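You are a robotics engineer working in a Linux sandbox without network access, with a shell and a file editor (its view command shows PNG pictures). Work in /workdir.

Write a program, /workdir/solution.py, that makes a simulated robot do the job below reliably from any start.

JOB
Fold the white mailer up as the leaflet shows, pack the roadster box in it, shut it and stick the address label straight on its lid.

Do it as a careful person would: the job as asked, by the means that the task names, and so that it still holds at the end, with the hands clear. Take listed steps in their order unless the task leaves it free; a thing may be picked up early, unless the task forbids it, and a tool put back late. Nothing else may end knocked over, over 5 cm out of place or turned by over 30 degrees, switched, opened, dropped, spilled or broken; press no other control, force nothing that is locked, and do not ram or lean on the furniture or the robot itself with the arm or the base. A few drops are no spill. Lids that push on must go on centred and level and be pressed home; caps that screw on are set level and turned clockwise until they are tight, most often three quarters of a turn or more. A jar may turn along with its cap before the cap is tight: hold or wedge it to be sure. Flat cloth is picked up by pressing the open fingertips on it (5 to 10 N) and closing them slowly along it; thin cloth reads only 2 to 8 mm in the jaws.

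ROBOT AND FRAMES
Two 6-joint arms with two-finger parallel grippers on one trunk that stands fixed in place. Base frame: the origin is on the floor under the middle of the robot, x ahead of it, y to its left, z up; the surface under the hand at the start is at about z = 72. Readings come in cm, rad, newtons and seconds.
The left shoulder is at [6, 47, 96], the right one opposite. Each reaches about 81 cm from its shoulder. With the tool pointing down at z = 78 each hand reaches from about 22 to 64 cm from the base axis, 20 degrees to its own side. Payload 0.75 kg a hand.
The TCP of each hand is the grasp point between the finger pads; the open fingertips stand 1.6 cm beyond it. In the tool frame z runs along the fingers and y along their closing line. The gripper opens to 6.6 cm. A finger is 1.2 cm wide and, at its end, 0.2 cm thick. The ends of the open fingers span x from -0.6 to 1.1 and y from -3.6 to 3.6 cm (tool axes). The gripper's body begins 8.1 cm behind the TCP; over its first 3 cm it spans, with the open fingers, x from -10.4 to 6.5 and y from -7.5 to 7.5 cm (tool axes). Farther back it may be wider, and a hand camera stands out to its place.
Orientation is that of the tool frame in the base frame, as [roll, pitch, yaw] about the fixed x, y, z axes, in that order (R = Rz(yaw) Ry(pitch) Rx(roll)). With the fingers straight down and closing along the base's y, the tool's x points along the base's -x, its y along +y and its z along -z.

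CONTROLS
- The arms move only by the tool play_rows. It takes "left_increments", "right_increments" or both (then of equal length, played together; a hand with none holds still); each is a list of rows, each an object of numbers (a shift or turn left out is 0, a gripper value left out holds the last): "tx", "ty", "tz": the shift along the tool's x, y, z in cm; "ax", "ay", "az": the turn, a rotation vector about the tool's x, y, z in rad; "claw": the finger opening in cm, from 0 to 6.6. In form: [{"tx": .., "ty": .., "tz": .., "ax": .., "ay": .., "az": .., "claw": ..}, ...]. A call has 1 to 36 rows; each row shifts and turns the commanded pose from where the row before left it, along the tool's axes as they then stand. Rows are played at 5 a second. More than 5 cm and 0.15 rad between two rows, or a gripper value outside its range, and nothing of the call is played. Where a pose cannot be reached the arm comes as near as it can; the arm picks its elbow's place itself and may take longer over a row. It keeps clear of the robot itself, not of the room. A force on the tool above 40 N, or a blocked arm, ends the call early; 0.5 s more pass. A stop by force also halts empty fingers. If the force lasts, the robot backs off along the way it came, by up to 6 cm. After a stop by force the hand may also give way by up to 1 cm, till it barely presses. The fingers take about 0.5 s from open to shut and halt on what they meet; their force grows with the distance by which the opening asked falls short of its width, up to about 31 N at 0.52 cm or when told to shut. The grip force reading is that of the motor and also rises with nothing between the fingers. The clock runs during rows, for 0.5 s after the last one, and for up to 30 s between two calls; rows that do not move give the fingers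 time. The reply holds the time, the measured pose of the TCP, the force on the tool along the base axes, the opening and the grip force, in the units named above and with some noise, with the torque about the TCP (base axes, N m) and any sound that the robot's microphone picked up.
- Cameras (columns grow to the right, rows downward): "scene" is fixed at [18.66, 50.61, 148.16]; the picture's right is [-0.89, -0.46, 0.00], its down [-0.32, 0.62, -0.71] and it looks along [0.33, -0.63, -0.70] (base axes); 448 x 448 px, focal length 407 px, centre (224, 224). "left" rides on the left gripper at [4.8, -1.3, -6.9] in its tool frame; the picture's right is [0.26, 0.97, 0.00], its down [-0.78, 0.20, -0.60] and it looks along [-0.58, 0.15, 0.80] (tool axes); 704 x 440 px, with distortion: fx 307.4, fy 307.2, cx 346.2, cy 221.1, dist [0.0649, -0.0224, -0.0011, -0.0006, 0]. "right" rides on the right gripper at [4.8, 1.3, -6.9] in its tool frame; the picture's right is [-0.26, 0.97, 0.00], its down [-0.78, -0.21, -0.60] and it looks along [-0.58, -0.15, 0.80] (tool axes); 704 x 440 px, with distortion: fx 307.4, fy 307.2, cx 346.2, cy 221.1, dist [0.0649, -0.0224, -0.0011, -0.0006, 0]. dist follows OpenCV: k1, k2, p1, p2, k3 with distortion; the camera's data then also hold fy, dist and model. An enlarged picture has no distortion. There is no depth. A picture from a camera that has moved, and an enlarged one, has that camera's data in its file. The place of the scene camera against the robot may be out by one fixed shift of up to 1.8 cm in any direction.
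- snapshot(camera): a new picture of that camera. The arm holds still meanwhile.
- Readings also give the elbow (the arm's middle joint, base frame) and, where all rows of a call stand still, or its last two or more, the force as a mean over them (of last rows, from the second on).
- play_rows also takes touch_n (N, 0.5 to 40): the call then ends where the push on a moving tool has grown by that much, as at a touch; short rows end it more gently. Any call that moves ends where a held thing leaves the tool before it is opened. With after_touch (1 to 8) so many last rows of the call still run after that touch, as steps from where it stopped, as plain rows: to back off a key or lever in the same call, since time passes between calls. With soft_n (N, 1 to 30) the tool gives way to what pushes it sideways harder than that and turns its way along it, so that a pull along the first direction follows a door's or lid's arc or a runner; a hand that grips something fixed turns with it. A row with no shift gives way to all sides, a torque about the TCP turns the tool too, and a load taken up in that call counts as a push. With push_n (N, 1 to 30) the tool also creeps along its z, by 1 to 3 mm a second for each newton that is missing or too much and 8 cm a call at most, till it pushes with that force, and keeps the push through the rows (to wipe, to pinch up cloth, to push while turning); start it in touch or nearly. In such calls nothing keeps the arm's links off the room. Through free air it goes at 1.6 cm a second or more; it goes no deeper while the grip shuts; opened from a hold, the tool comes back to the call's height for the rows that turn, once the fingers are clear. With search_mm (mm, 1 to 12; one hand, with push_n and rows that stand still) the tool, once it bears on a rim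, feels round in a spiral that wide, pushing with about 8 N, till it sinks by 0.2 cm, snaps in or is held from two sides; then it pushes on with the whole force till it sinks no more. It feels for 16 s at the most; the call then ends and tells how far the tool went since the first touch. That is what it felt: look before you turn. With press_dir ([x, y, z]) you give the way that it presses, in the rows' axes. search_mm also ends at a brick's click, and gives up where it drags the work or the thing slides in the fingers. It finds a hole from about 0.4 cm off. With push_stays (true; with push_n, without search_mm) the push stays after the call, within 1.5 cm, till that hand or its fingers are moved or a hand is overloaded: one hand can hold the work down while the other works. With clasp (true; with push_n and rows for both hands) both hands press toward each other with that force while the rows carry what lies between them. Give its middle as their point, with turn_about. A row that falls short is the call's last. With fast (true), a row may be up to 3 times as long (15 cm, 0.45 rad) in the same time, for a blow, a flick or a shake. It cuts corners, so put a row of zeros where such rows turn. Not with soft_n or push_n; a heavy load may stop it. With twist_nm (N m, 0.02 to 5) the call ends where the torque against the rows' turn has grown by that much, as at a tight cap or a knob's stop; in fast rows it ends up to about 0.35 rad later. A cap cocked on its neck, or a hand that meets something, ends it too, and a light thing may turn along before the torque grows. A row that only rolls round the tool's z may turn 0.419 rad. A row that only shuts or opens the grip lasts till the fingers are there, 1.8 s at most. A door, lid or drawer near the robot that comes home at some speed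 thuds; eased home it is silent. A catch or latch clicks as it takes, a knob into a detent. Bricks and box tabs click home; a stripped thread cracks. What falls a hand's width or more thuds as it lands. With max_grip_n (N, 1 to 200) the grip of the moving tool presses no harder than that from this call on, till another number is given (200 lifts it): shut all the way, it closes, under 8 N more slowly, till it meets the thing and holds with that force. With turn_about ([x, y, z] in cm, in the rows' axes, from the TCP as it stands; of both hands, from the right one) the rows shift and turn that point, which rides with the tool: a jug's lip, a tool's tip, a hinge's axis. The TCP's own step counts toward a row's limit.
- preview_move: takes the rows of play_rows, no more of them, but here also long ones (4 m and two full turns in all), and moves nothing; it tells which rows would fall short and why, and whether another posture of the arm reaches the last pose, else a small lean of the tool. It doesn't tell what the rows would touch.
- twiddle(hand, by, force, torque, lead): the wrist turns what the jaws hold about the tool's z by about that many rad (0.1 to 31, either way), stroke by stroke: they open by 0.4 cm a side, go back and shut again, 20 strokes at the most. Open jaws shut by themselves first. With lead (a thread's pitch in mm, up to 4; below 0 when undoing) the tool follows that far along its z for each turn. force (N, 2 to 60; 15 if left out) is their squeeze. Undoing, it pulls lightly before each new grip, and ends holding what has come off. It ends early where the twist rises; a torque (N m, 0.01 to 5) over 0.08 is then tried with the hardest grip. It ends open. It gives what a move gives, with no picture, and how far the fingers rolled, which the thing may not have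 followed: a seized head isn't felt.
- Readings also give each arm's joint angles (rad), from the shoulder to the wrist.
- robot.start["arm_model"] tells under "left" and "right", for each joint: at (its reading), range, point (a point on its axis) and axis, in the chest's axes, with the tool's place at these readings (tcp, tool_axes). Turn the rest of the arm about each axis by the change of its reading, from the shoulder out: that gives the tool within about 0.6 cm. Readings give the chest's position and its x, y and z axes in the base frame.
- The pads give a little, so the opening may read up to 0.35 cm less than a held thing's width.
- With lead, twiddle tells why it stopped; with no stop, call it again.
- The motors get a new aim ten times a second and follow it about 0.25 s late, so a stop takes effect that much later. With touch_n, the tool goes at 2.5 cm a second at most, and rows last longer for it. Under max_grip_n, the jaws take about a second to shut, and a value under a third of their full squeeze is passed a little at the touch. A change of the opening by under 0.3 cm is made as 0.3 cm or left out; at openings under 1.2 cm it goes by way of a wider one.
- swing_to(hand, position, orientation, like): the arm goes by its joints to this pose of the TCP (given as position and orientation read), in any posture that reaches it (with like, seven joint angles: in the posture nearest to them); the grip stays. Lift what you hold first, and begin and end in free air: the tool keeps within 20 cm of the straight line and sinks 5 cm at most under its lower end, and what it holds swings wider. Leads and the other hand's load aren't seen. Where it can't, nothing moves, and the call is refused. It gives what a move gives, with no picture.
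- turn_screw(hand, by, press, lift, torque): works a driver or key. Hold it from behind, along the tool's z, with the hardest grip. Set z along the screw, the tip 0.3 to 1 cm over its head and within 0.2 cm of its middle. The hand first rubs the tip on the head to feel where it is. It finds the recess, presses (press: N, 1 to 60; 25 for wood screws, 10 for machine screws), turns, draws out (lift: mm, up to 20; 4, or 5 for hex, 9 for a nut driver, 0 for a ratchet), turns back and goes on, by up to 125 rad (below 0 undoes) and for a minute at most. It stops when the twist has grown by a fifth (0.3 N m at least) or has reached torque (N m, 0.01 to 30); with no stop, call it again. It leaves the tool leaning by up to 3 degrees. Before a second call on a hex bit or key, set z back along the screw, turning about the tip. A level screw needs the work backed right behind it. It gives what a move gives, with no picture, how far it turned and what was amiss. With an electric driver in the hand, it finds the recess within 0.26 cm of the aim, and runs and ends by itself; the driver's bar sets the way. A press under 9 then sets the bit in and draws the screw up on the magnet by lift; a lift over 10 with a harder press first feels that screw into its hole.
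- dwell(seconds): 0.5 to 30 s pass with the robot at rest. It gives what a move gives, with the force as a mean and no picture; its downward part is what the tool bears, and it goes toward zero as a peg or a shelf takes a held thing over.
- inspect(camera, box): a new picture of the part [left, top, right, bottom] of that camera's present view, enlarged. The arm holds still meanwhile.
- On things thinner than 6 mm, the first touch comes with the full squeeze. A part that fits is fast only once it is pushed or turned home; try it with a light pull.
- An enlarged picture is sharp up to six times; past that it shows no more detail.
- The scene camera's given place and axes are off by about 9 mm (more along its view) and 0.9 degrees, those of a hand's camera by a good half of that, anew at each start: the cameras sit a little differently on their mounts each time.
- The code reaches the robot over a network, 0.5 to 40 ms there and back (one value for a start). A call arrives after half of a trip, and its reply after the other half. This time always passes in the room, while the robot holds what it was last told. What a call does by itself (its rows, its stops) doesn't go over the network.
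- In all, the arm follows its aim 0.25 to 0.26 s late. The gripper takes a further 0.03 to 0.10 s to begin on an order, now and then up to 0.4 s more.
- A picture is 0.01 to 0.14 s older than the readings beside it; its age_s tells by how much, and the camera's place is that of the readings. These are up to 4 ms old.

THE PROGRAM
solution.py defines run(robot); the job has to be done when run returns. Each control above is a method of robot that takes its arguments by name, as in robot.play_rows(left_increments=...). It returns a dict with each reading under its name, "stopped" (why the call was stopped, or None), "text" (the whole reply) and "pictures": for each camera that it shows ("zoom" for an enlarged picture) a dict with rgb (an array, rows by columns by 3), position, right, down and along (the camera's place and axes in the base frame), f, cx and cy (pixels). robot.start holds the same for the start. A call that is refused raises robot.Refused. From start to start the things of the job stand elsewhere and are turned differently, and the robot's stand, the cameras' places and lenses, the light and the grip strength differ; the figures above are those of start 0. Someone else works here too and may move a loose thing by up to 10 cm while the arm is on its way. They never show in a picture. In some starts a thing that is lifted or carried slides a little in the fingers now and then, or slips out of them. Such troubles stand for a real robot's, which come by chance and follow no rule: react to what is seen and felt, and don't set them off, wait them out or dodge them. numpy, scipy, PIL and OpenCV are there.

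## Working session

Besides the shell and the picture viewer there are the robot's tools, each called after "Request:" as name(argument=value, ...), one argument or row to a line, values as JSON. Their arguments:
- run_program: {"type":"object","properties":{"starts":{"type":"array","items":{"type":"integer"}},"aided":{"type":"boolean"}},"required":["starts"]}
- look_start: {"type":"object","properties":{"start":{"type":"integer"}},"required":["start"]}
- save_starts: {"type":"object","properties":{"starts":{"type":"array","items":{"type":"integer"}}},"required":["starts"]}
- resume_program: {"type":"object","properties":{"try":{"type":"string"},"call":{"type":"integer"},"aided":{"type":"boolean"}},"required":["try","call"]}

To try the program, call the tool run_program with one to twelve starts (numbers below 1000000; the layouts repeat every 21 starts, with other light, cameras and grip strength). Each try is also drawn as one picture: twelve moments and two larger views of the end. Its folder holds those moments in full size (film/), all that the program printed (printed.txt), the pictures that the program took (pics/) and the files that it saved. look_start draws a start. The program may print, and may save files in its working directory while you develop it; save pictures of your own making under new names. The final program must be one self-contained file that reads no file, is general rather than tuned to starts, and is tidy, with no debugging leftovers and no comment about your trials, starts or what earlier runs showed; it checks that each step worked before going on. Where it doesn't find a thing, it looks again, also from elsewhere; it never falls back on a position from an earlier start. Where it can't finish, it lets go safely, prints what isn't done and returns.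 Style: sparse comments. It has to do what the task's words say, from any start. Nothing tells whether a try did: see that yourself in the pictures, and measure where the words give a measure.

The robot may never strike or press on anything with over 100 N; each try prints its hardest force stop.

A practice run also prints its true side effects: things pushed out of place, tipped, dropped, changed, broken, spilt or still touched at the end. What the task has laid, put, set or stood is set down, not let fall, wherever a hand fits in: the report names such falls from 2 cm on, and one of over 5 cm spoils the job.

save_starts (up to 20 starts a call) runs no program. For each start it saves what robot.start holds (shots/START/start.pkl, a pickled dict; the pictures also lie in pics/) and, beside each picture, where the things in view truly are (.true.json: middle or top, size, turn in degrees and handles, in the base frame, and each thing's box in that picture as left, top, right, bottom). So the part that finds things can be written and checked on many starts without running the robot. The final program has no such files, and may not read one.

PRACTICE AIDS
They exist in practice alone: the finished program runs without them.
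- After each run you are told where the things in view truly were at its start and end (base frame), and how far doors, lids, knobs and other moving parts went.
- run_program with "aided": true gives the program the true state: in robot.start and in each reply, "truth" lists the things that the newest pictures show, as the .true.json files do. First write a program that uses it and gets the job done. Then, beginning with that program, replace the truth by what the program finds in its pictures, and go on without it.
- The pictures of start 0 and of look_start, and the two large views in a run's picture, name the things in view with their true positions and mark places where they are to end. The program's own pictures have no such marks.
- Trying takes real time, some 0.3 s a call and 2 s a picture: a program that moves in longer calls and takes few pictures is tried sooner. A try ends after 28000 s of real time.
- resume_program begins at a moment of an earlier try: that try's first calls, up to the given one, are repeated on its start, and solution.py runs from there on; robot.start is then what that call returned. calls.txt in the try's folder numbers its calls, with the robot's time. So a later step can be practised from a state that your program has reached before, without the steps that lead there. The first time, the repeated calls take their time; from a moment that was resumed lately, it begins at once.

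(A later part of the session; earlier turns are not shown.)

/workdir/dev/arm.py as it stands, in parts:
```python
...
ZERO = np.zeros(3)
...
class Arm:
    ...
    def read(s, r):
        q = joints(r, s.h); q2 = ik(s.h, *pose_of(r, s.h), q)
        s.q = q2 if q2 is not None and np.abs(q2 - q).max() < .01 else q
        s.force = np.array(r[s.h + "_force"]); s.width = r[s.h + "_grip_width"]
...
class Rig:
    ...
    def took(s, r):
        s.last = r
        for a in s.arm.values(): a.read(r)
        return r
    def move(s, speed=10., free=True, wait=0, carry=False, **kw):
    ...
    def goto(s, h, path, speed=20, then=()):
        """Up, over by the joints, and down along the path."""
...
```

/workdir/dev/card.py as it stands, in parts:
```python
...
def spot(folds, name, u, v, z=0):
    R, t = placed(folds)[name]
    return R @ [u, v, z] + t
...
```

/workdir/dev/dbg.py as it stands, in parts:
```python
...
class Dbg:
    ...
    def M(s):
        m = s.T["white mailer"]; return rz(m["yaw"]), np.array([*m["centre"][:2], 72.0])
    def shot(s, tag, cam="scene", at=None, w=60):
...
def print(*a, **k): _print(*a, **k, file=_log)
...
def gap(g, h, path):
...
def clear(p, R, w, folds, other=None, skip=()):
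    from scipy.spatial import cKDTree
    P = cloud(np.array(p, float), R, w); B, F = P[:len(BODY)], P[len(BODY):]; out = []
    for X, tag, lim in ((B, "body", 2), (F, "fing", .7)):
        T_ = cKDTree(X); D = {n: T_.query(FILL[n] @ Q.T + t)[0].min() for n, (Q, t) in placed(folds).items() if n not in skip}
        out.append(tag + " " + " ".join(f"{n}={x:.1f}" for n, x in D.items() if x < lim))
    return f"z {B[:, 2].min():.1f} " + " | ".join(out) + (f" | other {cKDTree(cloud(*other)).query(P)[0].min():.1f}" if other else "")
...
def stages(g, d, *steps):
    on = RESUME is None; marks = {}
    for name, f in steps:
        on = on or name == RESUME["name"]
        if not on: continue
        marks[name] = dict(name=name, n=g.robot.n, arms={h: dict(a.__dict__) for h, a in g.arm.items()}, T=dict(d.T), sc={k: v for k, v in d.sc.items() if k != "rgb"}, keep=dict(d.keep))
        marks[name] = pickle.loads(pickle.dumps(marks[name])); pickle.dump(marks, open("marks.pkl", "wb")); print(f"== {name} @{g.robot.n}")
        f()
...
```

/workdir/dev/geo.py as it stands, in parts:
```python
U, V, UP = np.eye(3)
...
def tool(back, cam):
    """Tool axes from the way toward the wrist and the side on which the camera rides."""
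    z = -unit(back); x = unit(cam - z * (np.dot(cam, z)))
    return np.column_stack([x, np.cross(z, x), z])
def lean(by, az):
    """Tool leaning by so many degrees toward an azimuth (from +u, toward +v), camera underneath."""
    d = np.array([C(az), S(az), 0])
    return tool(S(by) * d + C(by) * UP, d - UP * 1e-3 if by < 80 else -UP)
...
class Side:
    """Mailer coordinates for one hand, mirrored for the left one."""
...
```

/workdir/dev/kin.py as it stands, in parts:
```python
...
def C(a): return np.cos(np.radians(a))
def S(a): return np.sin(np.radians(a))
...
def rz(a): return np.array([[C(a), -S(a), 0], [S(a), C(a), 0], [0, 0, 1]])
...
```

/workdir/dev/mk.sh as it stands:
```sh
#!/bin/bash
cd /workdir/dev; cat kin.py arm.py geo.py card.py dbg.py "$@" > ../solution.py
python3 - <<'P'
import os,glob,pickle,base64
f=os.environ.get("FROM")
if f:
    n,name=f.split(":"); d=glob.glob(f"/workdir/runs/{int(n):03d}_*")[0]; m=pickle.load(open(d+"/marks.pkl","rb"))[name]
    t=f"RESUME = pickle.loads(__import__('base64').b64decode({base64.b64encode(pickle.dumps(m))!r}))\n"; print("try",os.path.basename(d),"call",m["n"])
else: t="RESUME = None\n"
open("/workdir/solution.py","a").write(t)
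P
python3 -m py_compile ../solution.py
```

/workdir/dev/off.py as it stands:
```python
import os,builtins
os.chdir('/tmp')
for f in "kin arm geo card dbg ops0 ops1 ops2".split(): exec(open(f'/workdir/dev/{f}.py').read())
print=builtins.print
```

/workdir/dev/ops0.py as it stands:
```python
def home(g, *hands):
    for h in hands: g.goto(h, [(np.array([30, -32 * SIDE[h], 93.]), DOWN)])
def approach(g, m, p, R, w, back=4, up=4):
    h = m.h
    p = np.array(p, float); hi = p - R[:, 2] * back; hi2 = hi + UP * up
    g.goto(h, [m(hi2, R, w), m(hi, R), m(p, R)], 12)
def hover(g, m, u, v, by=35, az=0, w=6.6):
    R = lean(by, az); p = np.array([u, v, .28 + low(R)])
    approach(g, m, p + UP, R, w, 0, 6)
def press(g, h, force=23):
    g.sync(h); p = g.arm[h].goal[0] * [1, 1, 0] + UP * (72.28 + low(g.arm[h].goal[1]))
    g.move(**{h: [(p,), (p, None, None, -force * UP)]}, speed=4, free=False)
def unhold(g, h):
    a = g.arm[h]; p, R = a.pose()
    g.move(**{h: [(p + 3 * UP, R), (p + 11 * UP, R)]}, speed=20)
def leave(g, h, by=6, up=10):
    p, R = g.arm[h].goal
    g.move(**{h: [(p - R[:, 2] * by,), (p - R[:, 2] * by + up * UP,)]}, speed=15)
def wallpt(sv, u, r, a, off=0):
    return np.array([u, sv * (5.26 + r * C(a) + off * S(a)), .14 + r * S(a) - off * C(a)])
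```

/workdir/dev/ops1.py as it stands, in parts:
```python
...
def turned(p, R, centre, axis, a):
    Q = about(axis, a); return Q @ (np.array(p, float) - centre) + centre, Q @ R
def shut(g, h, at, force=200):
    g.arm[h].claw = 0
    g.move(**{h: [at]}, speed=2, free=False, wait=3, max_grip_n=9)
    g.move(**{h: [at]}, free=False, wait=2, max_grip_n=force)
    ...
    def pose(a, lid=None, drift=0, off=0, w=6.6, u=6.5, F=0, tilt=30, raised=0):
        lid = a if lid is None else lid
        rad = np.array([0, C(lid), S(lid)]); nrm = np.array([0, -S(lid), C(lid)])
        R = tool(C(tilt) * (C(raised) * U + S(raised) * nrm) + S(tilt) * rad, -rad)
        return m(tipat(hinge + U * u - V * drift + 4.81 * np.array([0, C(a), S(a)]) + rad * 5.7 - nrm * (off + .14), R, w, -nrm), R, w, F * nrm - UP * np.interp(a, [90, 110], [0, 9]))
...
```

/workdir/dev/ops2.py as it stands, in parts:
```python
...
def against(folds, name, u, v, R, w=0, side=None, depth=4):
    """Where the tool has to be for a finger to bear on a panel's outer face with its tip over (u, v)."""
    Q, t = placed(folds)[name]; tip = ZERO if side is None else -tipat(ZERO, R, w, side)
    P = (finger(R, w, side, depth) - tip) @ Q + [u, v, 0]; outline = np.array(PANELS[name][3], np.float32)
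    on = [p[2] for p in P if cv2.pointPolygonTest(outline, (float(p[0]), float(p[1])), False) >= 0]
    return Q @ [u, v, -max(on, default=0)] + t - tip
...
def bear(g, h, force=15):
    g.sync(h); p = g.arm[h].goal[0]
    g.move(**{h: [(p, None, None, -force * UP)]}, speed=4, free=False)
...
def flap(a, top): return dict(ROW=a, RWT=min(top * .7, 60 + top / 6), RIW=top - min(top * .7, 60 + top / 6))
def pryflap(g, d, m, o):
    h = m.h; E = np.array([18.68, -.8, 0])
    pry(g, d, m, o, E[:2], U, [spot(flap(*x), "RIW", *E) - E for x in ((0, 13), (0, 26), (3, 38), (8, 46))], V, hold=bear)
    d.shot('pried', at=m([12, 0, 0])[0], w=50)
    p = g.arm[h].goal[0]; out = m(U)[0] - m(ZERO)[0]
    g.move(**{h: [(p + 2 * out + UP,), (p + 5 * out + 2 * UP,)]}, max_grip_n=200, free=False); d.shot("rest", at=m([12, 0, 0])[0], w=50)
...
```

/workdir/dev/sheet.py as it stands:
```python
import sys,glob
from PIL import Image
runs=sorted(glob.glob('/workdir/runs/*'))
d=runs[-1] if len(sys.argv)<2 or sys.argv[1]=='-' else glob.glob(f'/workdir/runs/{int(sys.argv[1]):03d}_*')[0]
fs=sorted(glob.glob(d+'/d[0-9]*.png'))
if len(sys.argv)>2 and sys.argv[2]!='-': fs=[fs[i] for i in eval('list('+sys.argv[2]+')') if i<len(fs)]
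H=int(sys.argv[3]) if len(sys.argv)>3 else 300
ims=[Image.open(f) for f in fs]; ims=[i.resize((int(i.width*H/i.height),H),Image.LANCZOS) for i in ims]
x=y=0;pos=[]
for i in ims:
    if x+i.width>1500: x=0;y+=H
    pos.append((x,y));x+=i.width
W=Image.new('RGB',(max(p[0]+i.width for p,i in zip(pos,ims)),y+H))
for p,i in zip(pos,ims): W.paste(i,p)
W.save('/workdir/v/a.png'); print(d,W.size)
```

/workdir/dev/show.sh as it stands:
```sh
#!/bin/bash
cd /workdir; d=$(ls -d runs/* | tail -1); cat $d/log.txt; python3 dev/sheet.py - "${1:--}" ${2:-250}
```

View /workdir/v/a.png

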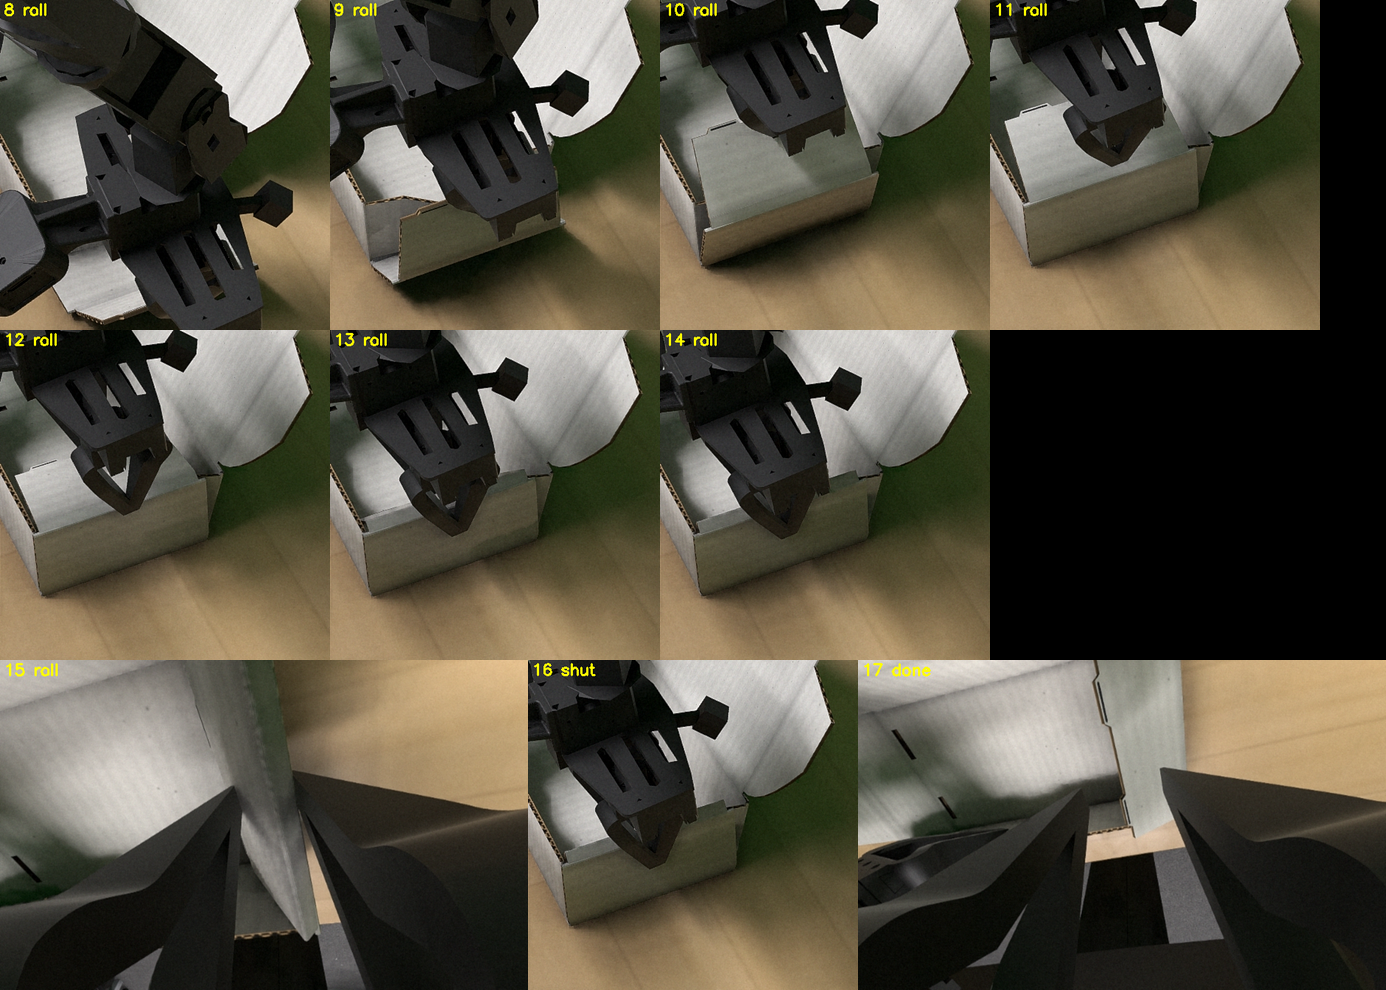

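```bash
cd /workdir/dev; cat > ops3.py <<'E'
def backpose(m, a, w, out=0, u=7.2, r=3.0, by=60):
    rad = np.array([0, C(a), S(a)]); R = tool(S(by) * U + C(by) * rad, -rad)
    return m(np.array([u, 5.26, .14]) + r * rad - R[:, 2] * out, R, w)
def holdback(g, d, m, a, to=None):
    h = m.h
    path = [backpose(m, a, 4, 9), backpose(m, a, 4)]
    g.goto(h, path, speed=8); print(gap(g, h, path)); d.shot("around", cam=h)
    shut(g, h, backpose(m, a, 0)); d.at(h)
    g.move(**{h: [backpose(m, 91, 0)]}, speed=4, free=False)
    if to: g.move(**{h: [backpose(Side(to, m.sign), 91, 0)]}, speed=5, free=False)
def ear(g, d, m, sv, a0=None, dwell=8):
    h = m.h; name = "RBE" if sv > 0 else "RFE"; wall = "BW" if sv > 0 else "FW"; w = 5.5 if sv > 0 else 0
    def at(e, a, rho=3, up=0):
        R = tool([np.interp(e, [10, 100], [.42, .1]), np.interp(e, [10, 100], [-.1, -.15]), 1] if sv > 0 else [.1, 0, 1], -U)
        return m(against({wall: 90 if a0 is None else max(a, a0), name: e}, name, 8.5 + rho, sv * 7.5, R, w, V if w else None) - R[:, 2] * up, R, w)
    path = [at(-15, 74, 3.3), at(10, 82), at(35, 86), at(60, 88), at(80, 88), at(100, 88), at(120, 88), at(132, 88), at(144, 88)]
    g.goto(h, [at(-15, 74, 3.8, 6)], then=path); print(gap(g, h, path))
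    g.move(**{h: path[:1]}, speed=10); g.move(**{h: path[1:]}, speed=6, free=False); d.at(h); d.shot("ear", w=70)
    g.took(g.robot.dwell(seconds=dwell))
    g.move(**{h: [at(125, 88, 3.3), at(100, 86, 3.7), at(65, 82, 4), at(62, 82, 4, 6)]}, speed=8, free=False); d.shot("rest", w=70)
def roll(g, d, m, v=-.6):
    h = m.h; arm = g.arm[h]
    def tilt(by): return tool([S(by), -.15, C(by)], V)
    def edge(a, top, out=0):
        R = tilt(12); return m(spot(flap(a, top), "RIW", 18.68, v, .1) + R[:, 2] * 1.1 + U * (.62 + out), R, 0)
    def at(a, top, by, w=0, rho=3.2):
        R = tilt(by)
        return m(against(flap(a, top), "RIW", 14.31 + rho, v, R, w, -U if w else None, .4), R, w)
    up = [[edge(2, 18), edge(8, 30), edge(20, 40), edge(36, 48)], [at(55, 54, 12), at(72, 56, 12)]]
    over = [[at(84, 60, 10, 2), at(90, 68, 8, 4)], [at(92, 80, 4, 4.6), at(92, 95, 2, 4.6)], [at(92, 115, 2, 4.3), at(92, 135, 2, 3.5)], [at(91, 150, 2, 2.8), at(90, 165, 1, 1.9)]]
    g.goto(h, [m([21, v, 3], tilt(12), 0)], then=sum(up + over, [])); print(gap(g, h, sum(up + over, [])))
    g.move(**{h: [m([20.3, v, .3]), m([19.3, v, .3])]}, speed=4, free=False); d.at(h)
    for x in up + over: g.move(**{h: x}, speed=5, free=False); d.at(h); d.shot("roll", at=m([8, 0, 3])[0], w=50)
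    shut(g, h, m([8.49, v, 1.7], tilt(0), 0), 31); d.at(h); d.shot("shut", at=m([8, 0, 3])[0], w=50)
    arm.claw = 3; g.move(**{h: [arm.goal[:1]]}, free=False, wait=2, max_grip_n=200); leave(g, h, 6, 3); d.shot("done", cam=h); d.shot("done", w=70)
E
cat > e11.py <<'E'
def go(g, d):
    L = lambda: Side(d.M(), -1); Rr = lambda: Side(d.M(), 1)
    def held():
        d.shot("start")
        holdback(g, d, L(), 76, (rz(-90), np.array([37, 0, 72.]))); bear(g, "left"); d.at("left"); d.shot("hold")
    def ears(m, o): ear(g, d, m, 1); ear(g, d, m, -1, 76)
    stages(g, d, ("ears", held), ("ears2", lambda: ears(Rr(), L())), ("pry", lambda: pryflap(g, d, Rr(), L())), ("roll", lambda: roll(g, d, Rr())), ("left", lambda: 0))
E
FROM=58:ears ./mk.sh ops0.py ops1.py ops2.py ops3.py e11.py
```

```text
try 058_start8 call 122
```

Request:
resume_program(
  try="058_start8",
  call=122,
  aided=true,
)

```text
start 8: the program ran to its end; ended at 295 s after 70 calls; force stops 0; side effects: parcel back is still touched; parcel left dust is still touched; picture: runs/062_start8/film.png
truly, at the start (base frame, cm): white mailer middle [37.9, -1.5, 72.1], turned -85.0 degrees; roadster box middle [53.6, 31.9, 73.7], turned 41.0 degrees; white mailer inside top [38.3, -1.5, 72.3], turned -85.0 degrees; address label middle [52.9, -34.6, 79.5], turned -79.0 degrees; white mailer left outer wall middle [36.9, 9.7, 72.1], turned to -0.0 degrees (shut 90.0, open 0.0); white mailer left wall top middle [36.6, 12.4, 72.1], turned to 0.0 degrees (shut 90.0, open 0.0); white mailer left front ear middle [29.4, 8.5, 72.1], turned to -0.0 degrees (shut 90.0, open 0.0); white mailer left inner wall middle [36.4, 15.1, 72.1], turned to 0.0 degrees (shut 90.0, open 0.0); white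 mailer left back ear middle [44.4, 9.9, 72.1], turned to 0.0 degrees (shut 90.0, open 0.0); white mailer right front ear middle [31.3, -12.9, 72.1], turned to -0.0 degrees (shut 90.0, open 0.0); white mailer front wall middle [30.3, -2.2, 72.1], turned to 0.0 degrees (shut 90.0, open 0.0); white mailer right outer wall middle [38.9, -12.7, 72.1], turned to -0.0 degrees (shut 90.0, open 0.0); white mailer right wall top middle [39.1, -15.4, 72.1], turned to 0.0 degrees (shut 90.0, open 0.0); white mailer right inner wall middle [39.4, -18.1, 72.1], turned to 0.0 degrees (shut 90.0, open 0.0); white mailer back wall middle [45.5, -0.8, 72.1], turned to -0.0 degrees (shut 90.0, open 0.0); white mailer left lid wing middle [52.2, 9.2, 72.1], turned to 0.0 degrees (shut 90.0, open 0.0)
truly, at the end (base frame, cm): white mailer middle [37.2, 1.2, 72.2], turned -90.0 degrees; roadster box middle [53.6, 31.9, 73.7], turned 41.0 degrees; white mailer inside top [37.6, 1.2, 72.3], turned -90.0 degrees; address label middle [52.9, -34.6, 79.5], turned -79.0 degrees; white mailer left back ear middle [42.5, 12.0, 74.4], turned to -1.1 degrees (shut 90.0, open 0.0); white mailer left lid wing middle [43.6, 10.6, 82.0], turned to 8.5 degrees (shut 90.0, open 0.0); white mailer left outer wall middle [37.3, 12.5, 72.2], turned to 1.0 degrees (shut 90.0, open 0.0); white mailer right lid wing middle [42.4, -7.5, 82.4], turned to 55.9 degrees (shut 90.0, open 0.0); white mailer left wall top middle [37.3, 15.2, 72.2], turned to 1.2 degrees (shut 90.0, open 0.0); white mailer back wall middle [42.4, 1.2, 74.6], turned to 91.1 degrees (shut 90.0, open 0.0); white mailer right front ear middle [33.7, -7.8, 74.7], turned to 75.1 degrees (shut 90.0, open 0.0); white mailer lid middle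 [43.8, 1.2, 81.8], turned to -17.1 degrees (shut 90.0, open 0.0); white mailer left inner wall middle [37.3, 17.9, 72.3], turned to -0.0 degrees (shut 90.0, open 0.0); white mailer left front ear middle [31.6, 12.0, 74.4], turned to -0.6 degrees (shut 90.0, open 0.0); white mailer right back ear middle [40.5, -8.5, 74.4], turned to 56.4 degrees (shut 90.0, open 0.0); white mailer right outer wall middle [37.1, -10.0, 72.2], turned to -0.0 degrees (shut 90.0, open 0.0)
truly, parts that move: white mailer left outer wall turns from 90 (shut) to 0 (open) degrees: -0 at the start, -0 to 2.6 on the way, 1 at the end; white mailer left wall top turns from 90 (shut) to 0 (open) degrees: 0 at the start, 0 to 1.3 on the way, 1.2 at the end; white mailer left front ear turns from 90 (shut) to 0 (open) degrees: -0 at the start, -1.1 to -0 on the way, -0.6 at the end; white mailer left inner wall turns from 90 (shut) to 0 (open) degrees: 0 at the start, 0 to 0 on the way, -0 at the end; white mailer left back ear turns from 90 (shut) to 0 (open) degrees: 0 at the start, -1.4 to 0 on the way, -1.1 at the end; white mailer right front ear turns from 90 (shut) to 0 (open) degrees: -0 at the start, -0 to 130.6 on the way, 75.1 at the end; white mailer front wall turns from 90 (shut) to 0 (open) degrees: 0 at the start, 0 to 92.7 on the way, 80.8 at the end; white mailer right outer wall turns from 90 (shut) to 0 (open) degrees: -0 at the start, -2.4 to 0.8 on the way, -0 at the end
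```

```bash
cd /workdir; dev/show.sh - 250
```

```text
== ears @122
[0] start: LBE=-1 LFE=-1 RBE=7 RFE=5 RWT=1 M=[33.7, 1.5, 72.1] -93.0 t0
stand 15.7 gap 39.2 body z 0.7 feeder 38.2 q4..6 [ 1.5  1.  -2.2] [ 1.6  1.1 -2.2]
[1] around: BW=77 FW=80 LBE=-1 LFE=-1 LID=-16 RBE=7 M=[33.7, 1.5, 72.1] -93.0 t0
     l tip [-7.15  5.95  3.01] err [ 0.05 -0.03 -0.04] F [-2.  -1.9  2.7] w 0.17
     l tip [-6.18  8.15  3.07] err [-0.09  0.03 -0.01] F [ 4.9  4.  15.9] w 0.17
[2] hold: BW=91 FW=80 LBE=-1 LFE=-1 LLW=5 LID=-15 RBE=7 M=[36.9, 0.1, 72.2] -90.0 t0
== ears2 @135
stand 9.2 gap 10.9 body z 7.4 feeder 8.3 q4..6 [-0.1  0.4  1.7] [0.6 0.7 2.6]
     r tip [9.   1.32 1.47] err [ 2.31  1.4  -0.5 ] F [12.4 -3.4  2.8] w 5.49
[3] ear: BW=88 LBE=-1 LLW=16 LOW=2 LWT=1 LID=-22 RBE=87 RFE=2 RIW=1 ROW=-2 RWT=1 M=[37.8, 1.1, 72.5] -88.0 t2
[4] rest: BW=91 LBE=-1 LLW=6 LOW=1 LWT=1 LID=-17 RBE=70 RFE=5 RIW=1 RLW=70 RWT=1 M=[37.6, 1.0, 72.2] -89.0 t0
stand 3.3 gap 11.5 body z 9.5 feeder 15.8 q4..6 [0.1 0.6 2.4] [0.1 0.8 2.5]
     r tip [ 7.9 -3.1  2.5] err [0.25 0.3  0.03] F [ 8.3 -2.8  2.2] w 0.0
[5] ear: BW=91 FW=82 LBE=-1 LLW=7 LOW=1 LWT=1 RBE=70 RFE=130 RIW=1 RLW=101 RWT=1 M=[37.5, 1.0, 72.2] -89.0 t0
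[6] rest: BW=91 LBE=-1 LLW=7 LOW=1 LWT=1 LID=-17 RBE=70 RFE=76 RLW=70 RWT=1 M=[37.4, 0.9, 72.2] -89.0 t0
== pry @154
stand 7.7 gap 17.8 body z 8.3 feeder 12.1 q4..6 [ 0.2  0.6 -2.5] [ 0.2  0.6 -2.5]
  ! play_rows stopped in row 4 (right hand): the force on the tool changed by as much as was asked; the commanded pose now lies on the row's line, as far along as the tool got
    land [19.34 -0.91  0.22] [ 1.8 -1.9  3.7] 5.56
    holder l tip [-7.09  5.32  2.94] err [-0.06 -0.01 -0.02] F [ 6.7  4.3 20.9] w 0.17
    push [18.88 -0.93  0.31] [ 4.2 -2.4  0.4] 4.38
    load [18.76 -0.88  0.41] [14.2 -5.5  1.7] 4.51
    lift [15.42 -0.57  6.38] [ 0.4 -1.3 -3.2] 4.34
[7] pried: BW=91 LBE=-1 LLW=6 LOW=1 LWT=1 LID=-15 RBE=70 RFE=76 RIW=3 RLW=70 RWT=12 M=[37.5, 1.0, 72.2] -89.0 t0
[8] rest: BW=91 LBE=-1 LLW=6 LOW=1 LWT=1 LID=-15 RFE=76 RIW=3 RLW=70 RWT=12 M=[37.5, 1.0, 72.2] -89.0 t0
== roll @168
stand 6.3 gap 10.9 body z 7.0 feeder 10.4 q4..6 [-0.2  0.3 -2.6] [ 0.2  0.8 -2.1]
     r tip [19.33 -0.57  0.37] err [0.03 0.03 0.07] F [ 4.3 -2.9  2.9] w 0.0
     r tip [13.77 -0.32  7.17] err [-0.07  0.12  0.29] F [ 0.8 -0.5 -2. ] w 0.0
[9] roll: BW=91 LBE=-1 LLW=6 LOW=1 LWT=1 LID=-15 RBE=70 RFE=76 RIW=4 RLW=70 RWT=19 M=[37.4, 1.1, 72.2] -89.0 t0
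     r tip [ 8.52 -0.51  8.14] err [ 0.06 -0.01  0.07] F [ 4.4 -3.5  1.3] w 0.0
[10] roll: BW=91 LBE=-1 LLW=6 LOW=1 LWT=1 LID=-15 RBE=70 RFE=76 RLW=70 RWT=19 M=[37.4, 1.1, 72.2] -89.0 t0
     r tip [ 7.54 -0.48  6.65] err [-0.01  0.03  0.08] F [ 5.8 -3.9  0.6] w 3.99
[11] roll: BW=91 LBE=-1 LLW=6 LOW=1 LWT=1 LID=-15 RBE=70 RFE=76 RLW=70 RWT=19 M=[37.4, 1.1, 72.2] -89.0 t0
     r tip [ 7.3  -0.47  5.  ] err [0.08 0.03 0.06] F [ 5.8 -3.1  1.4] w 4.58
[12] roll: BW=91 FW=76 LBE=-1 LLW=6 LOW=1 LWT=1 LID=-15 RBE=70 RFE=76 RLW=70 RWT=19 M=[37.4, 1.1, 72.2] -89.0 t0
     r tip [ 7.52 -0.2   3.08] err [0.01 0.3  0.34] F [-0.7  3.2  5.4] w 3.53
[13] roll: BW=91 FW=83 LBE=-1 LLW=6 LOW=1 LWT=1 RBE=70 RFE=74 RIW=4 RLW=55 RWT=19 M=[37.4, 1.1, 72.1] -89.0 t0
     r tip [8.21 0.07 2.51] err [-0.01  0.57  0.61] F [-0.4  3.7  3.7] w 1.96
[14] roll: BW=91 FW=90 LBE=-1 LLW=7 LOW=1 LWT=1 RBE=70 RFE=74 RIW=4 RLW=44 RWT=19 M=[37.3, 1.2, 72.1] -90.0 t0
     r tip [8.8  0.39 2.1 ] err [0.1  0.64 0.4 ] F [ 4.8 -0.3  5.4] w 0.0
[15] shut: BW=91 FW=93 LBE=-1 LLW=9 LOW=1 LWT=1 RBE=68 RFE=78 RIW=4 RLW=38 RWT=19 M=[37.2, 1.2, 72.1] -90.0 t0
[16] done: BW=91 LBE=-1 LFE=-1 LLW=9 LOW=1 LWT=1 LID=-17 RBE=56 RFE=75 RLW=56 M=[37.2, 1.2, 72.2] -90.0 t0
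[17] done: BW=91 LBE=-1 LFE=-1 LLW=8 LOW=1 LWT=1 LID=-17 RBE=56 RFE=75 RLW=56 M=[37.2, 1.2, 72.2] -90.0 t0
== left @192
/workdir/runs/062_start8 (1500, 1000)
```

View /workdir/v/a.png

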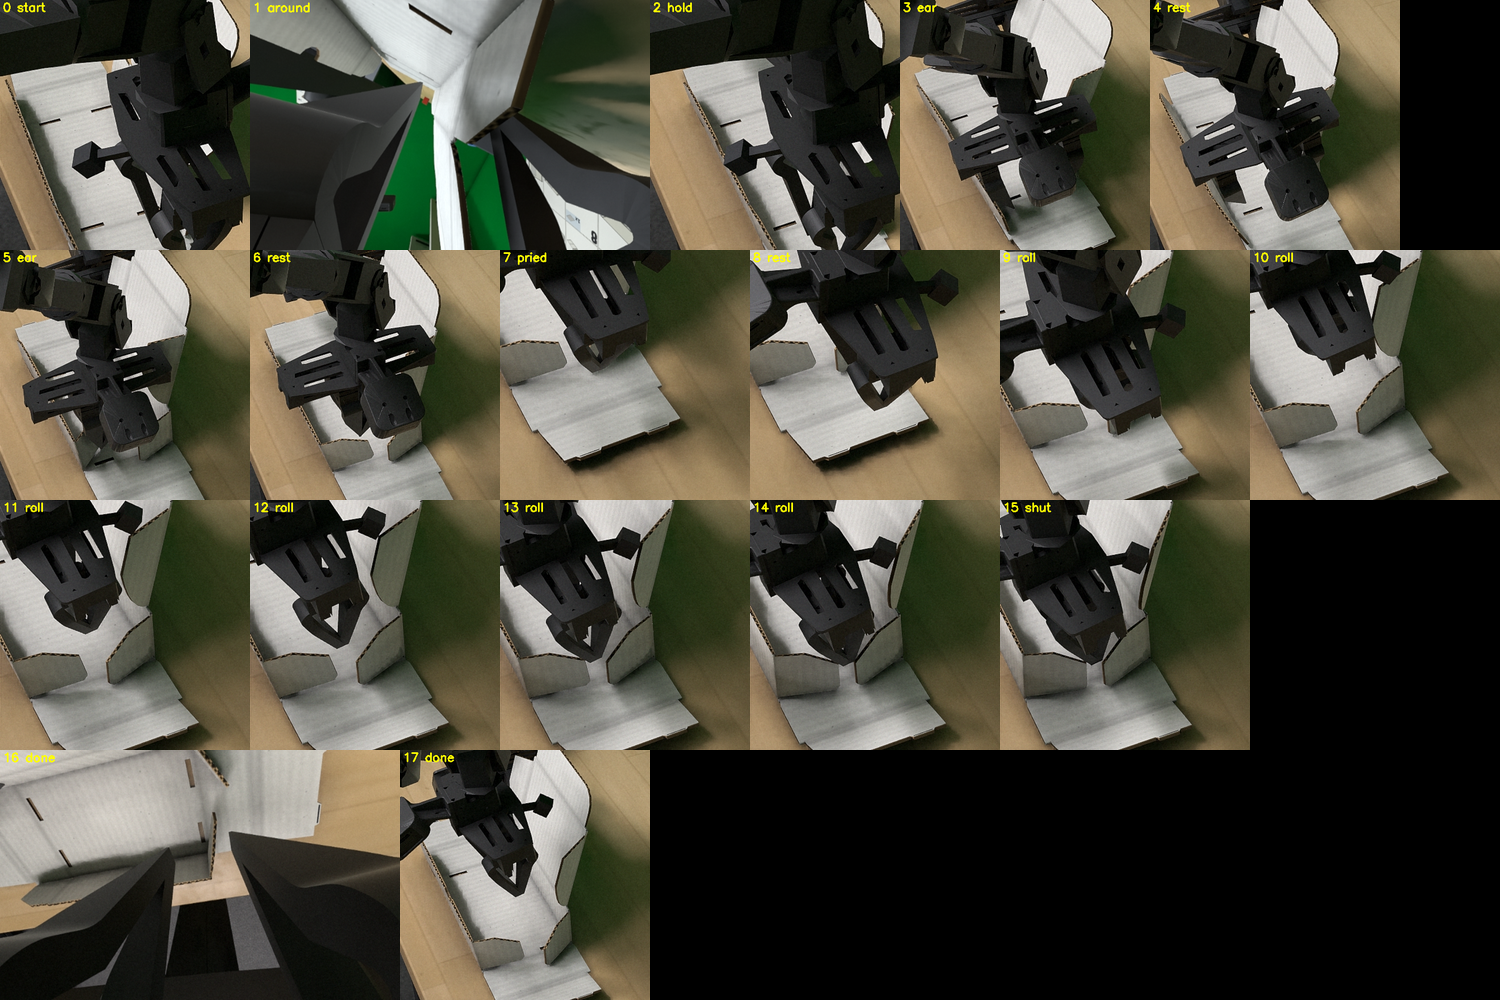

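```bash
cd /workdir/dev; cat > ops3.py <<'E'
def backpose(m, a, w, out=0, u=7.2, r=3.0, by=60):
    rad = np.array([0, C(a), S(a)]); R = tool(S(by) * U + C(by) * rad, -rad)
    return m(np.array([u, 5.26, .14]) + r * rad - R[:, 2] * out, R, w)
def holdback(g, d, m, a, to=None):
    h = m.h
    path = [backpose(m, a, 4, 9), backpose(m, a, 4)]
    g.goto(h, path, speed=8); print(gap(g, h, path)); d.shot("around", cam=h)
    shut(g, h, backpose(m, a, 0)); d.at(h)
    g.move(**{h: [backpose(m, 91, 0)]}, speed=4, free=False)
    if to: g.move(**{h: [backpose(Side(to, m.sign), 91, 0)]}, speed=5, free=False)
def earpose(m, sv, e, a=90, rho=3, back=0, r=2.3):
    name = "RBE" if sv > 0 else "RFE"; wall = "BW" if sv > 0 else "FW"
    R = lean(52, np.interp(e, [0, 130], [22, -28])) if sv > 0 else tool([.1, 0, 1], -U)
    return m(against({wall: a, name: e}, name, 8.5 + rho, sv * (5.26 + r), R) - R[:, 2] * back, R, 0)
def ear(g, d, m, sv, a0=90, dwell=6):
    h = m.h; at = lambda e, a, *x: earpose(m, sv, e, max(a, a0), *x)
    path = [at(-15, 74, 3.3), at(10, 82), at(35, 86), at(60, 88), at(80, 88), at(100, 88), at(120, 88), at(132, 88), at(144, 88)]
    g.goto(h, [at(-15, 74, 3.8, 5)], then=path); print(gap(g, h, path))
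    g.move(**{h: path[:1]}, speed=10); g.move(**{h: path[1:]}, speed=6, free=False); d.at(h); d.shot("ear", w=70)
    g.took(g.robot.dwell(seconds=dwell))
    g.move(**{h: [at(125, 88, 3.3), at(100, 86, 3.7), at(65, 82, 4), at(62, 82, 4, 5)]}, speed=8, free=False)
def roll(g, d, m, o, v=-.6):
    h = m.h; arm = g.arm[h]
    def tilt(by): return tool([S(by), -.15, C(by)], V)
    def edge(a, top, by=43, out=0, depth=1.8):
        R = tilt(by); return m(spot(flap(a, top), "RIW", 18.68, v, 0) + R[:, 2] * depth + R[:, 1] * np.sign(R[0, 1]) * (.2 + .42 * depth + out), R, 0)
    def at(a, top, by, w=0, rho=3.0):
        R = tilt(by)
        return m(against(flap(a, top), "RIW", 14.31 + rho, v, R, w, -U if w else None, .4), R, w)
    up = [[edge(20, 25), edge(36, 35, 38)], [at(55, 45, 30), at(72, 52, 18)]]
    over = [[at(84, 60, 10, 2), at(90, 68, 8, 4)], [at(92, 80, 4, 4.6), at(92, 95, 2, 4.6)], [at(92, 115, 2, 4.3), at(92, 135, 2, 3.5)], [at(91, 150, 2, 2.8), at(90, 165, 1, 1.9)]]
    g.goto(h, [m([22, v, 4], tilt(43), 0)], then=sum(up + over, [])); print(gap(g, h, [m([19, v, .9], tilt(43), 0)] + sum(up + over, [])))
    p, R = g.arm[o.h].pose(); tipped = turned(p, R, m([-8.83, 0, 0])[0], m(-V)[0] - m(ZERO)[0], 5.5 * m.sign)
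    g.move(**{h: [m([21, v, .9])], o.h: [tipped]}, speed=6, free=False); d.shot("tipped", at=m([8, 0, 3])[0], w=60)
    g.move(**{h: [m([18.2, v, .9])]}, speed=5, free=False)
    g.move(**{h: [edge(8, 16)] * 2, o.h: [(p, R), (p, R, None, -20 * UP)]}, speed=5, free=False); d.at(h); d.at(o.h); d.shot("under", at=m([8, 0, 3])[0], w=60)
    for x in up + over: g.move(**{h: x}, speed=5, free=False); d.at(h); d.shot("roll", at=m([8, 0, 3])[0], w=50)
    shut(g, h, m([8.49, v, 1.7], tilt(0), 0), 31); d.at(h); d.shot("shut", at=m([8, 0, 3])[0], w=50)
    arm.claw = 3; g.move(**{h: [arm.goal[:1]]}, free=False, wait=2, max_grip_n=200); leave(g, h, 6, 3); d.shot("done", cam=h); d.shot("done", w=70)
E
cat > e11.py <<'E'
def go(g, d):
    L = lambda: Side(d.M(), -1); Rr = lambda: Side(d.M(), 1)
    def ears(): ear(g, d, Rr(), 1); ear(g, d, Rr(), -1, 76); d.shot("ears", w=70)
    stages(g, d, ("ears2", ears), ("roll", lambda: roll(g, d, Rr(), L())), ("left", lambda: 0))
E
cat > /tmp/c.py <<'E'
exec(open('/workdir/dev/off.py').read()); exec(open('/workdir/dev/ops3.py').read())
m=Side((np.eye(3),ZERO),1)
for e in (-15,10,35,60,80,100,120,144):
    p,R,w,_=earpose(m,1,e); print(e,p,clear(p,R,w,dict(BW=90,FW=80,RBE=e),skip=("RBE",)))
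E
python3 /tmp/c.py; FROM=62:ears2 ./mk.sh ops0.py ops1.py ops2.py ops3.py e11.py
```

```text
-15 [11.2   6.78  2.44] z 2.1 body  | fing 
10 [11.55  5.31  2.44] z 2.1 body  | fing 
35 [11.27  3.98  2.44] z 2.1 body  | fing 
60 [10.48  2.94  2.44] z 2.1 body  | fing 
80 [9.57 2.4  2.44] z 2.1 body RIW=2.0 | fing 
100 [8.5  2.21 2.44] z 2.1 body RIW=2.0 | fing 
120 [7.46 2.4  2.44] z 2.1 body RFE=1.9 RIW=2.0 | fing 
144 [6.4  3.04 2.44] z 2.1 body RFE=1.3 RLW=1.2 ROW=2.0 RWT=2.0 RIW=2.0 | fing 
try 062_start8 call 135
```

Request:
resume_program(
  try="062_start8",
  call=135,
  aided=true,
)

```text
start 8: the program ran to its end; ended at 245 s after 16 calls; force stops 1, the hardest at 40 N; side effects: parcel back is still touched; parcel right front ear is still touched; parcel left dust is still touched; picture: runs/063_start8/film.png
truly, at the start (base frame, cm): white mailer middle [37.9, -1.5, 72.1], turned -85.0 degrees; roadster box middle [53.6, 31.9, 73.7], turned 41.0 degrees; white mailer inside top [38.3, -1.5, 72.3], turned -85.0 degrees; address label middle [52.9, -34.6, 79.5], turned -79.0 degrees; white mailer left outer wall middle [36.9, 9.7, 72.1], turned to -0.0 degrees (shut 90.0, open 0.0); white mailer left wall top middle [36.6, 12.4, 72.1], turned to 0.0 degrees (shut 90.0, open 0.0); white mailer left front ear middle [29.4, 8.5, 72.1], turned to -0.0 degrees (shut 90.0, open 0.0); white mailer left inner wall middle [36.4, 15.1, 72.1], turned to 0.0 degrees (shut 90.0, open 0.0); white mailer left back ear middle [44.4, 9.9, 72.1], turned to 0.0 degrees (shut 90.0, open 0.0); white mailer right front ear middle [31.3, -12.9, 72.1], turned to -0.0 degrees (shut 90.0, open 0.0); white mailer front wall middle [30.3, -2.2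, 72.1], turned to 0.0 degrees (shut 90.0, open 0.0); white mailer right outer wall middle [38.9, -12.7, 72.1], turned to -0.0 degrees (shut 90.0, open 0.0); white mailer right wall top middle [39.1, -15.4, 72.1], turned to 0.0 degrees (shut 90.0, open 0.0); white mailer right inner wall middle [39.4, -18.1, 72.1], turned to 0.0 degrees (shut 90.0, open 0.0); white mailer back wall middle [45.5, -0.8, 72.1], turned to -0.0 degrees (shut 90.0, open 0.0); white mailer left lid wing middle [52.2, 9.2, 72.1], turned to 0.0 degrees (shut 90.0, open 0.0)
truly, at the end (base frame, cm): white mailer middle [38.7, 1.7, 72.2], turned -88.0 degrees; roadster box middle [53.6, 31.9, 73.7], turned 41.0 degrees; white mailer inside top [39.1, 1.7, 72.4], turned -88.0 degrees; address label middle [52.9, -34.6, 79.5], turned -79.0 degrees; white mailer right front ear middle [35.4, -8.6, 74.4], turned to 38.2 degrees (shut 90.0, open 0.0); white mailer left back ear middle [43.7, 12.6, 74.4], turned to -1.3 degrees (shut 90.0, open 0.0); white mailer right outer wall middle [39.0, -9.5, 72.2], turned to -1.8 degrees (shut 90.0, open 0.0); white mailer right wall top middle [39.1, -12.3, 72.2], turned to 1.4 degrees (shut 90.0, open 0.0); white mailer left lid wing middle [44.6, 11.3, 82.1], turned to 5.1 degrees (shut 90.0, open 0.0); white mailer left outer wall middle [38.4, 13.0, 72.2], turned to 1.1 degrees (shut 90.0, open 0.0); white mailer right inner wall middle [39.2, -15.0, 72.2], turned to -0.0 degrees (shut 90.0, open 0.0); white mailer right back ear middle [41.9, -6.9, 74.5], turned to 84.7 degrees (shut 90.0, open 0.0); white mailer left wall top middle [38.3, 15.7, 72.2], turned to 0.0 degrees (shut 90.0, open 0.0); white mailer back wall middle [43.9, 1.9, 74.6],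 turned to 91.3 degrees (shut 90.0, open 0.0); white mailer lid middle [45.0, 1.9, 82.0], turned to -13.8 degrees (shut 90.0, open 0.0); white mailer left inner wall middle [38.3, 18.4, 72.2], turned to -0.0 degrees (shut 90.0, open 0.0)
truly, parts that move: white mailer left outer wall turns from 90 (shut) to 0 (open) degrees: -0 at the start, -0 to 1.1 on the way, 1.1 at the end; white mailer left wall top turns from 90 (shut) to 0 (open) degrees: 0 at the start, 0 to 0 on the way, 0 at the end; white mailer left front ear turns from 90 (shut) to 0 (open) degrees: -0 at the start, -1.1 to -0 on the way, -1.1 at the end; white mailer left inner wall turns from 90 (shut) to 0 (open) degrees: 0 at the start, 0 to 0 on the way, -0 at the end; white mailer left back ear turns from 90 (shut) to 0 (open) degrees: 0 at the start, -1.4 to 0 on the way, -1.3 at the end; white mailer right front ear turns from 90 (shut) to 0 (open) degrees: -0 at the start, -0 to 38.9 on the way, 38.2 at the end; white mailer front wall turns from 90 (shut) to 0 (open) degrees: 0 at the start, 0 to 80.4 on the way, 80.3 at the end; white mailer right outer wall turns from 90 (shut) to 0 (open) degrees: -0 at the start, -2 to 0.2 on the way, -1.8 at the end
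```

```bash
cd /workdir; dev/show.sh - 250
```

```text
== ears2 @135
stand 10.4 gap 12.9 body z 2.1 feeder 4.4 q4..6 [ 1.1  0.5 -2.9] [ 2.6  1.1 -2.2]
     r tip [6.4  2.94 2.37] err [-0.01 -0.1  -0.07] F [ 3.6 -3.3  1.9] w 0.0
[0] ear: BW=91 LBE=-1 LLW=4 LID=-15 RBE=143 RFE=5 RWT=1 M=[36.9, 0.1, 72.2] -90.0 t0
stand 3.3 gap 11.5 body z 9.6 feeder 15.9 q4..6 [0.1 0.6 2.4] [0.1 0.8 2.5]
  ! play_rows stops so far: 1, the hardest at 40 N stopped in row 12 (right hand): the force on the tool passed its limit at 40 N (the readings are from after the stop); the commanded pose is now the measured one
STOPPED stopped in row 12 (right hand): the force on the tool passed its limit at 40 N (the readings are from after the stop); the commanded pose is now the measured one
     l tip [-8.94  6.86  3.1 ] err [-1.89  1.64  0.02] F [-2.7  0.4  1.5] w 0.17
     r tip [10.03 -2.13  2.37] err [-1.27  5.92  0.56] F [-2.4  2.   0.2] w 0.0
[1] stop: BW=91 LBE=-1 LFE=-1 LLW=5 LOW=1 LID=-14 RBE=85 RFE=39 ROW=-2 RWT=1 M=[38.7, 1.7, 72.2] -88.0 t0
[2] stop: BW=91 LBE=-1 LLW=5 LOW=1 LID=-14 RBE=85 RFE=38 ROW=-2 RWT=1 M=[38.7, 1.7, 72.2] -88.0 t0
[3] stop: BW=91 LBE=-1 LLW=5 LOW=1 LID=-14 RBE=85 RFE=38 ROW=-2 RWT=1 M=[38.7, 1.7, 72.2] -88.0 t0
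/workdir/runs/063_start8 (1300, 250)
```

View /workdir/v/a.png

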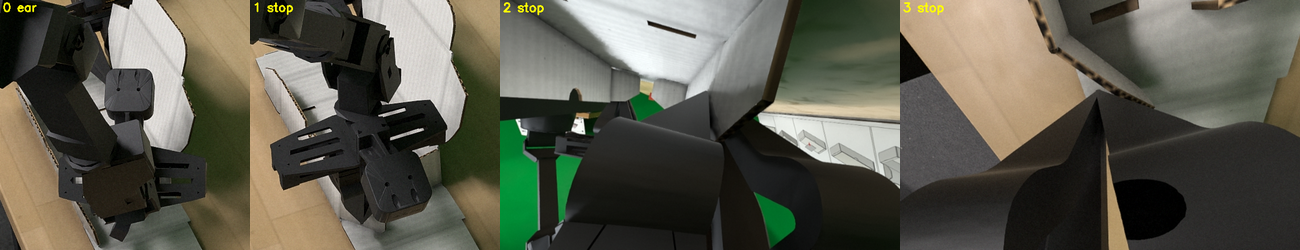

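```bash
cd /workdir; python3 dev/sheet.py 63 "[1,3]" 560; ls runs/063_start8 runs/063_start8/film; tail -8 runs/063_start8/calls.txt | cut -c1-200
```

```text
/workdir/runs/063_start8 (1456, 560)
runs/063_start8:
calls.txt
d000.png
d001.png
d002.png
d003.png
data.pkl
film
film.png
log.txt
marks.pkl
pics
printed.txt
solution.py

runs/063_start8/film:
00_200s.png
01_200s.png
02_211s.png
03_211s.png
04_211s.png
05_225s.png
06_225s.png
07_239s.png
08_239s.png
09_239s.png
10_245s.png
11_245s.png
144 235.1 s swing_to
145 239.1 s swing_to
146 240.0 s swing_to
147 241.2 s play_rows
148 244.1 s play_rows
149 244.1 s inspect
150 244.3 s snapshot
151 244.6 s snapshot
```

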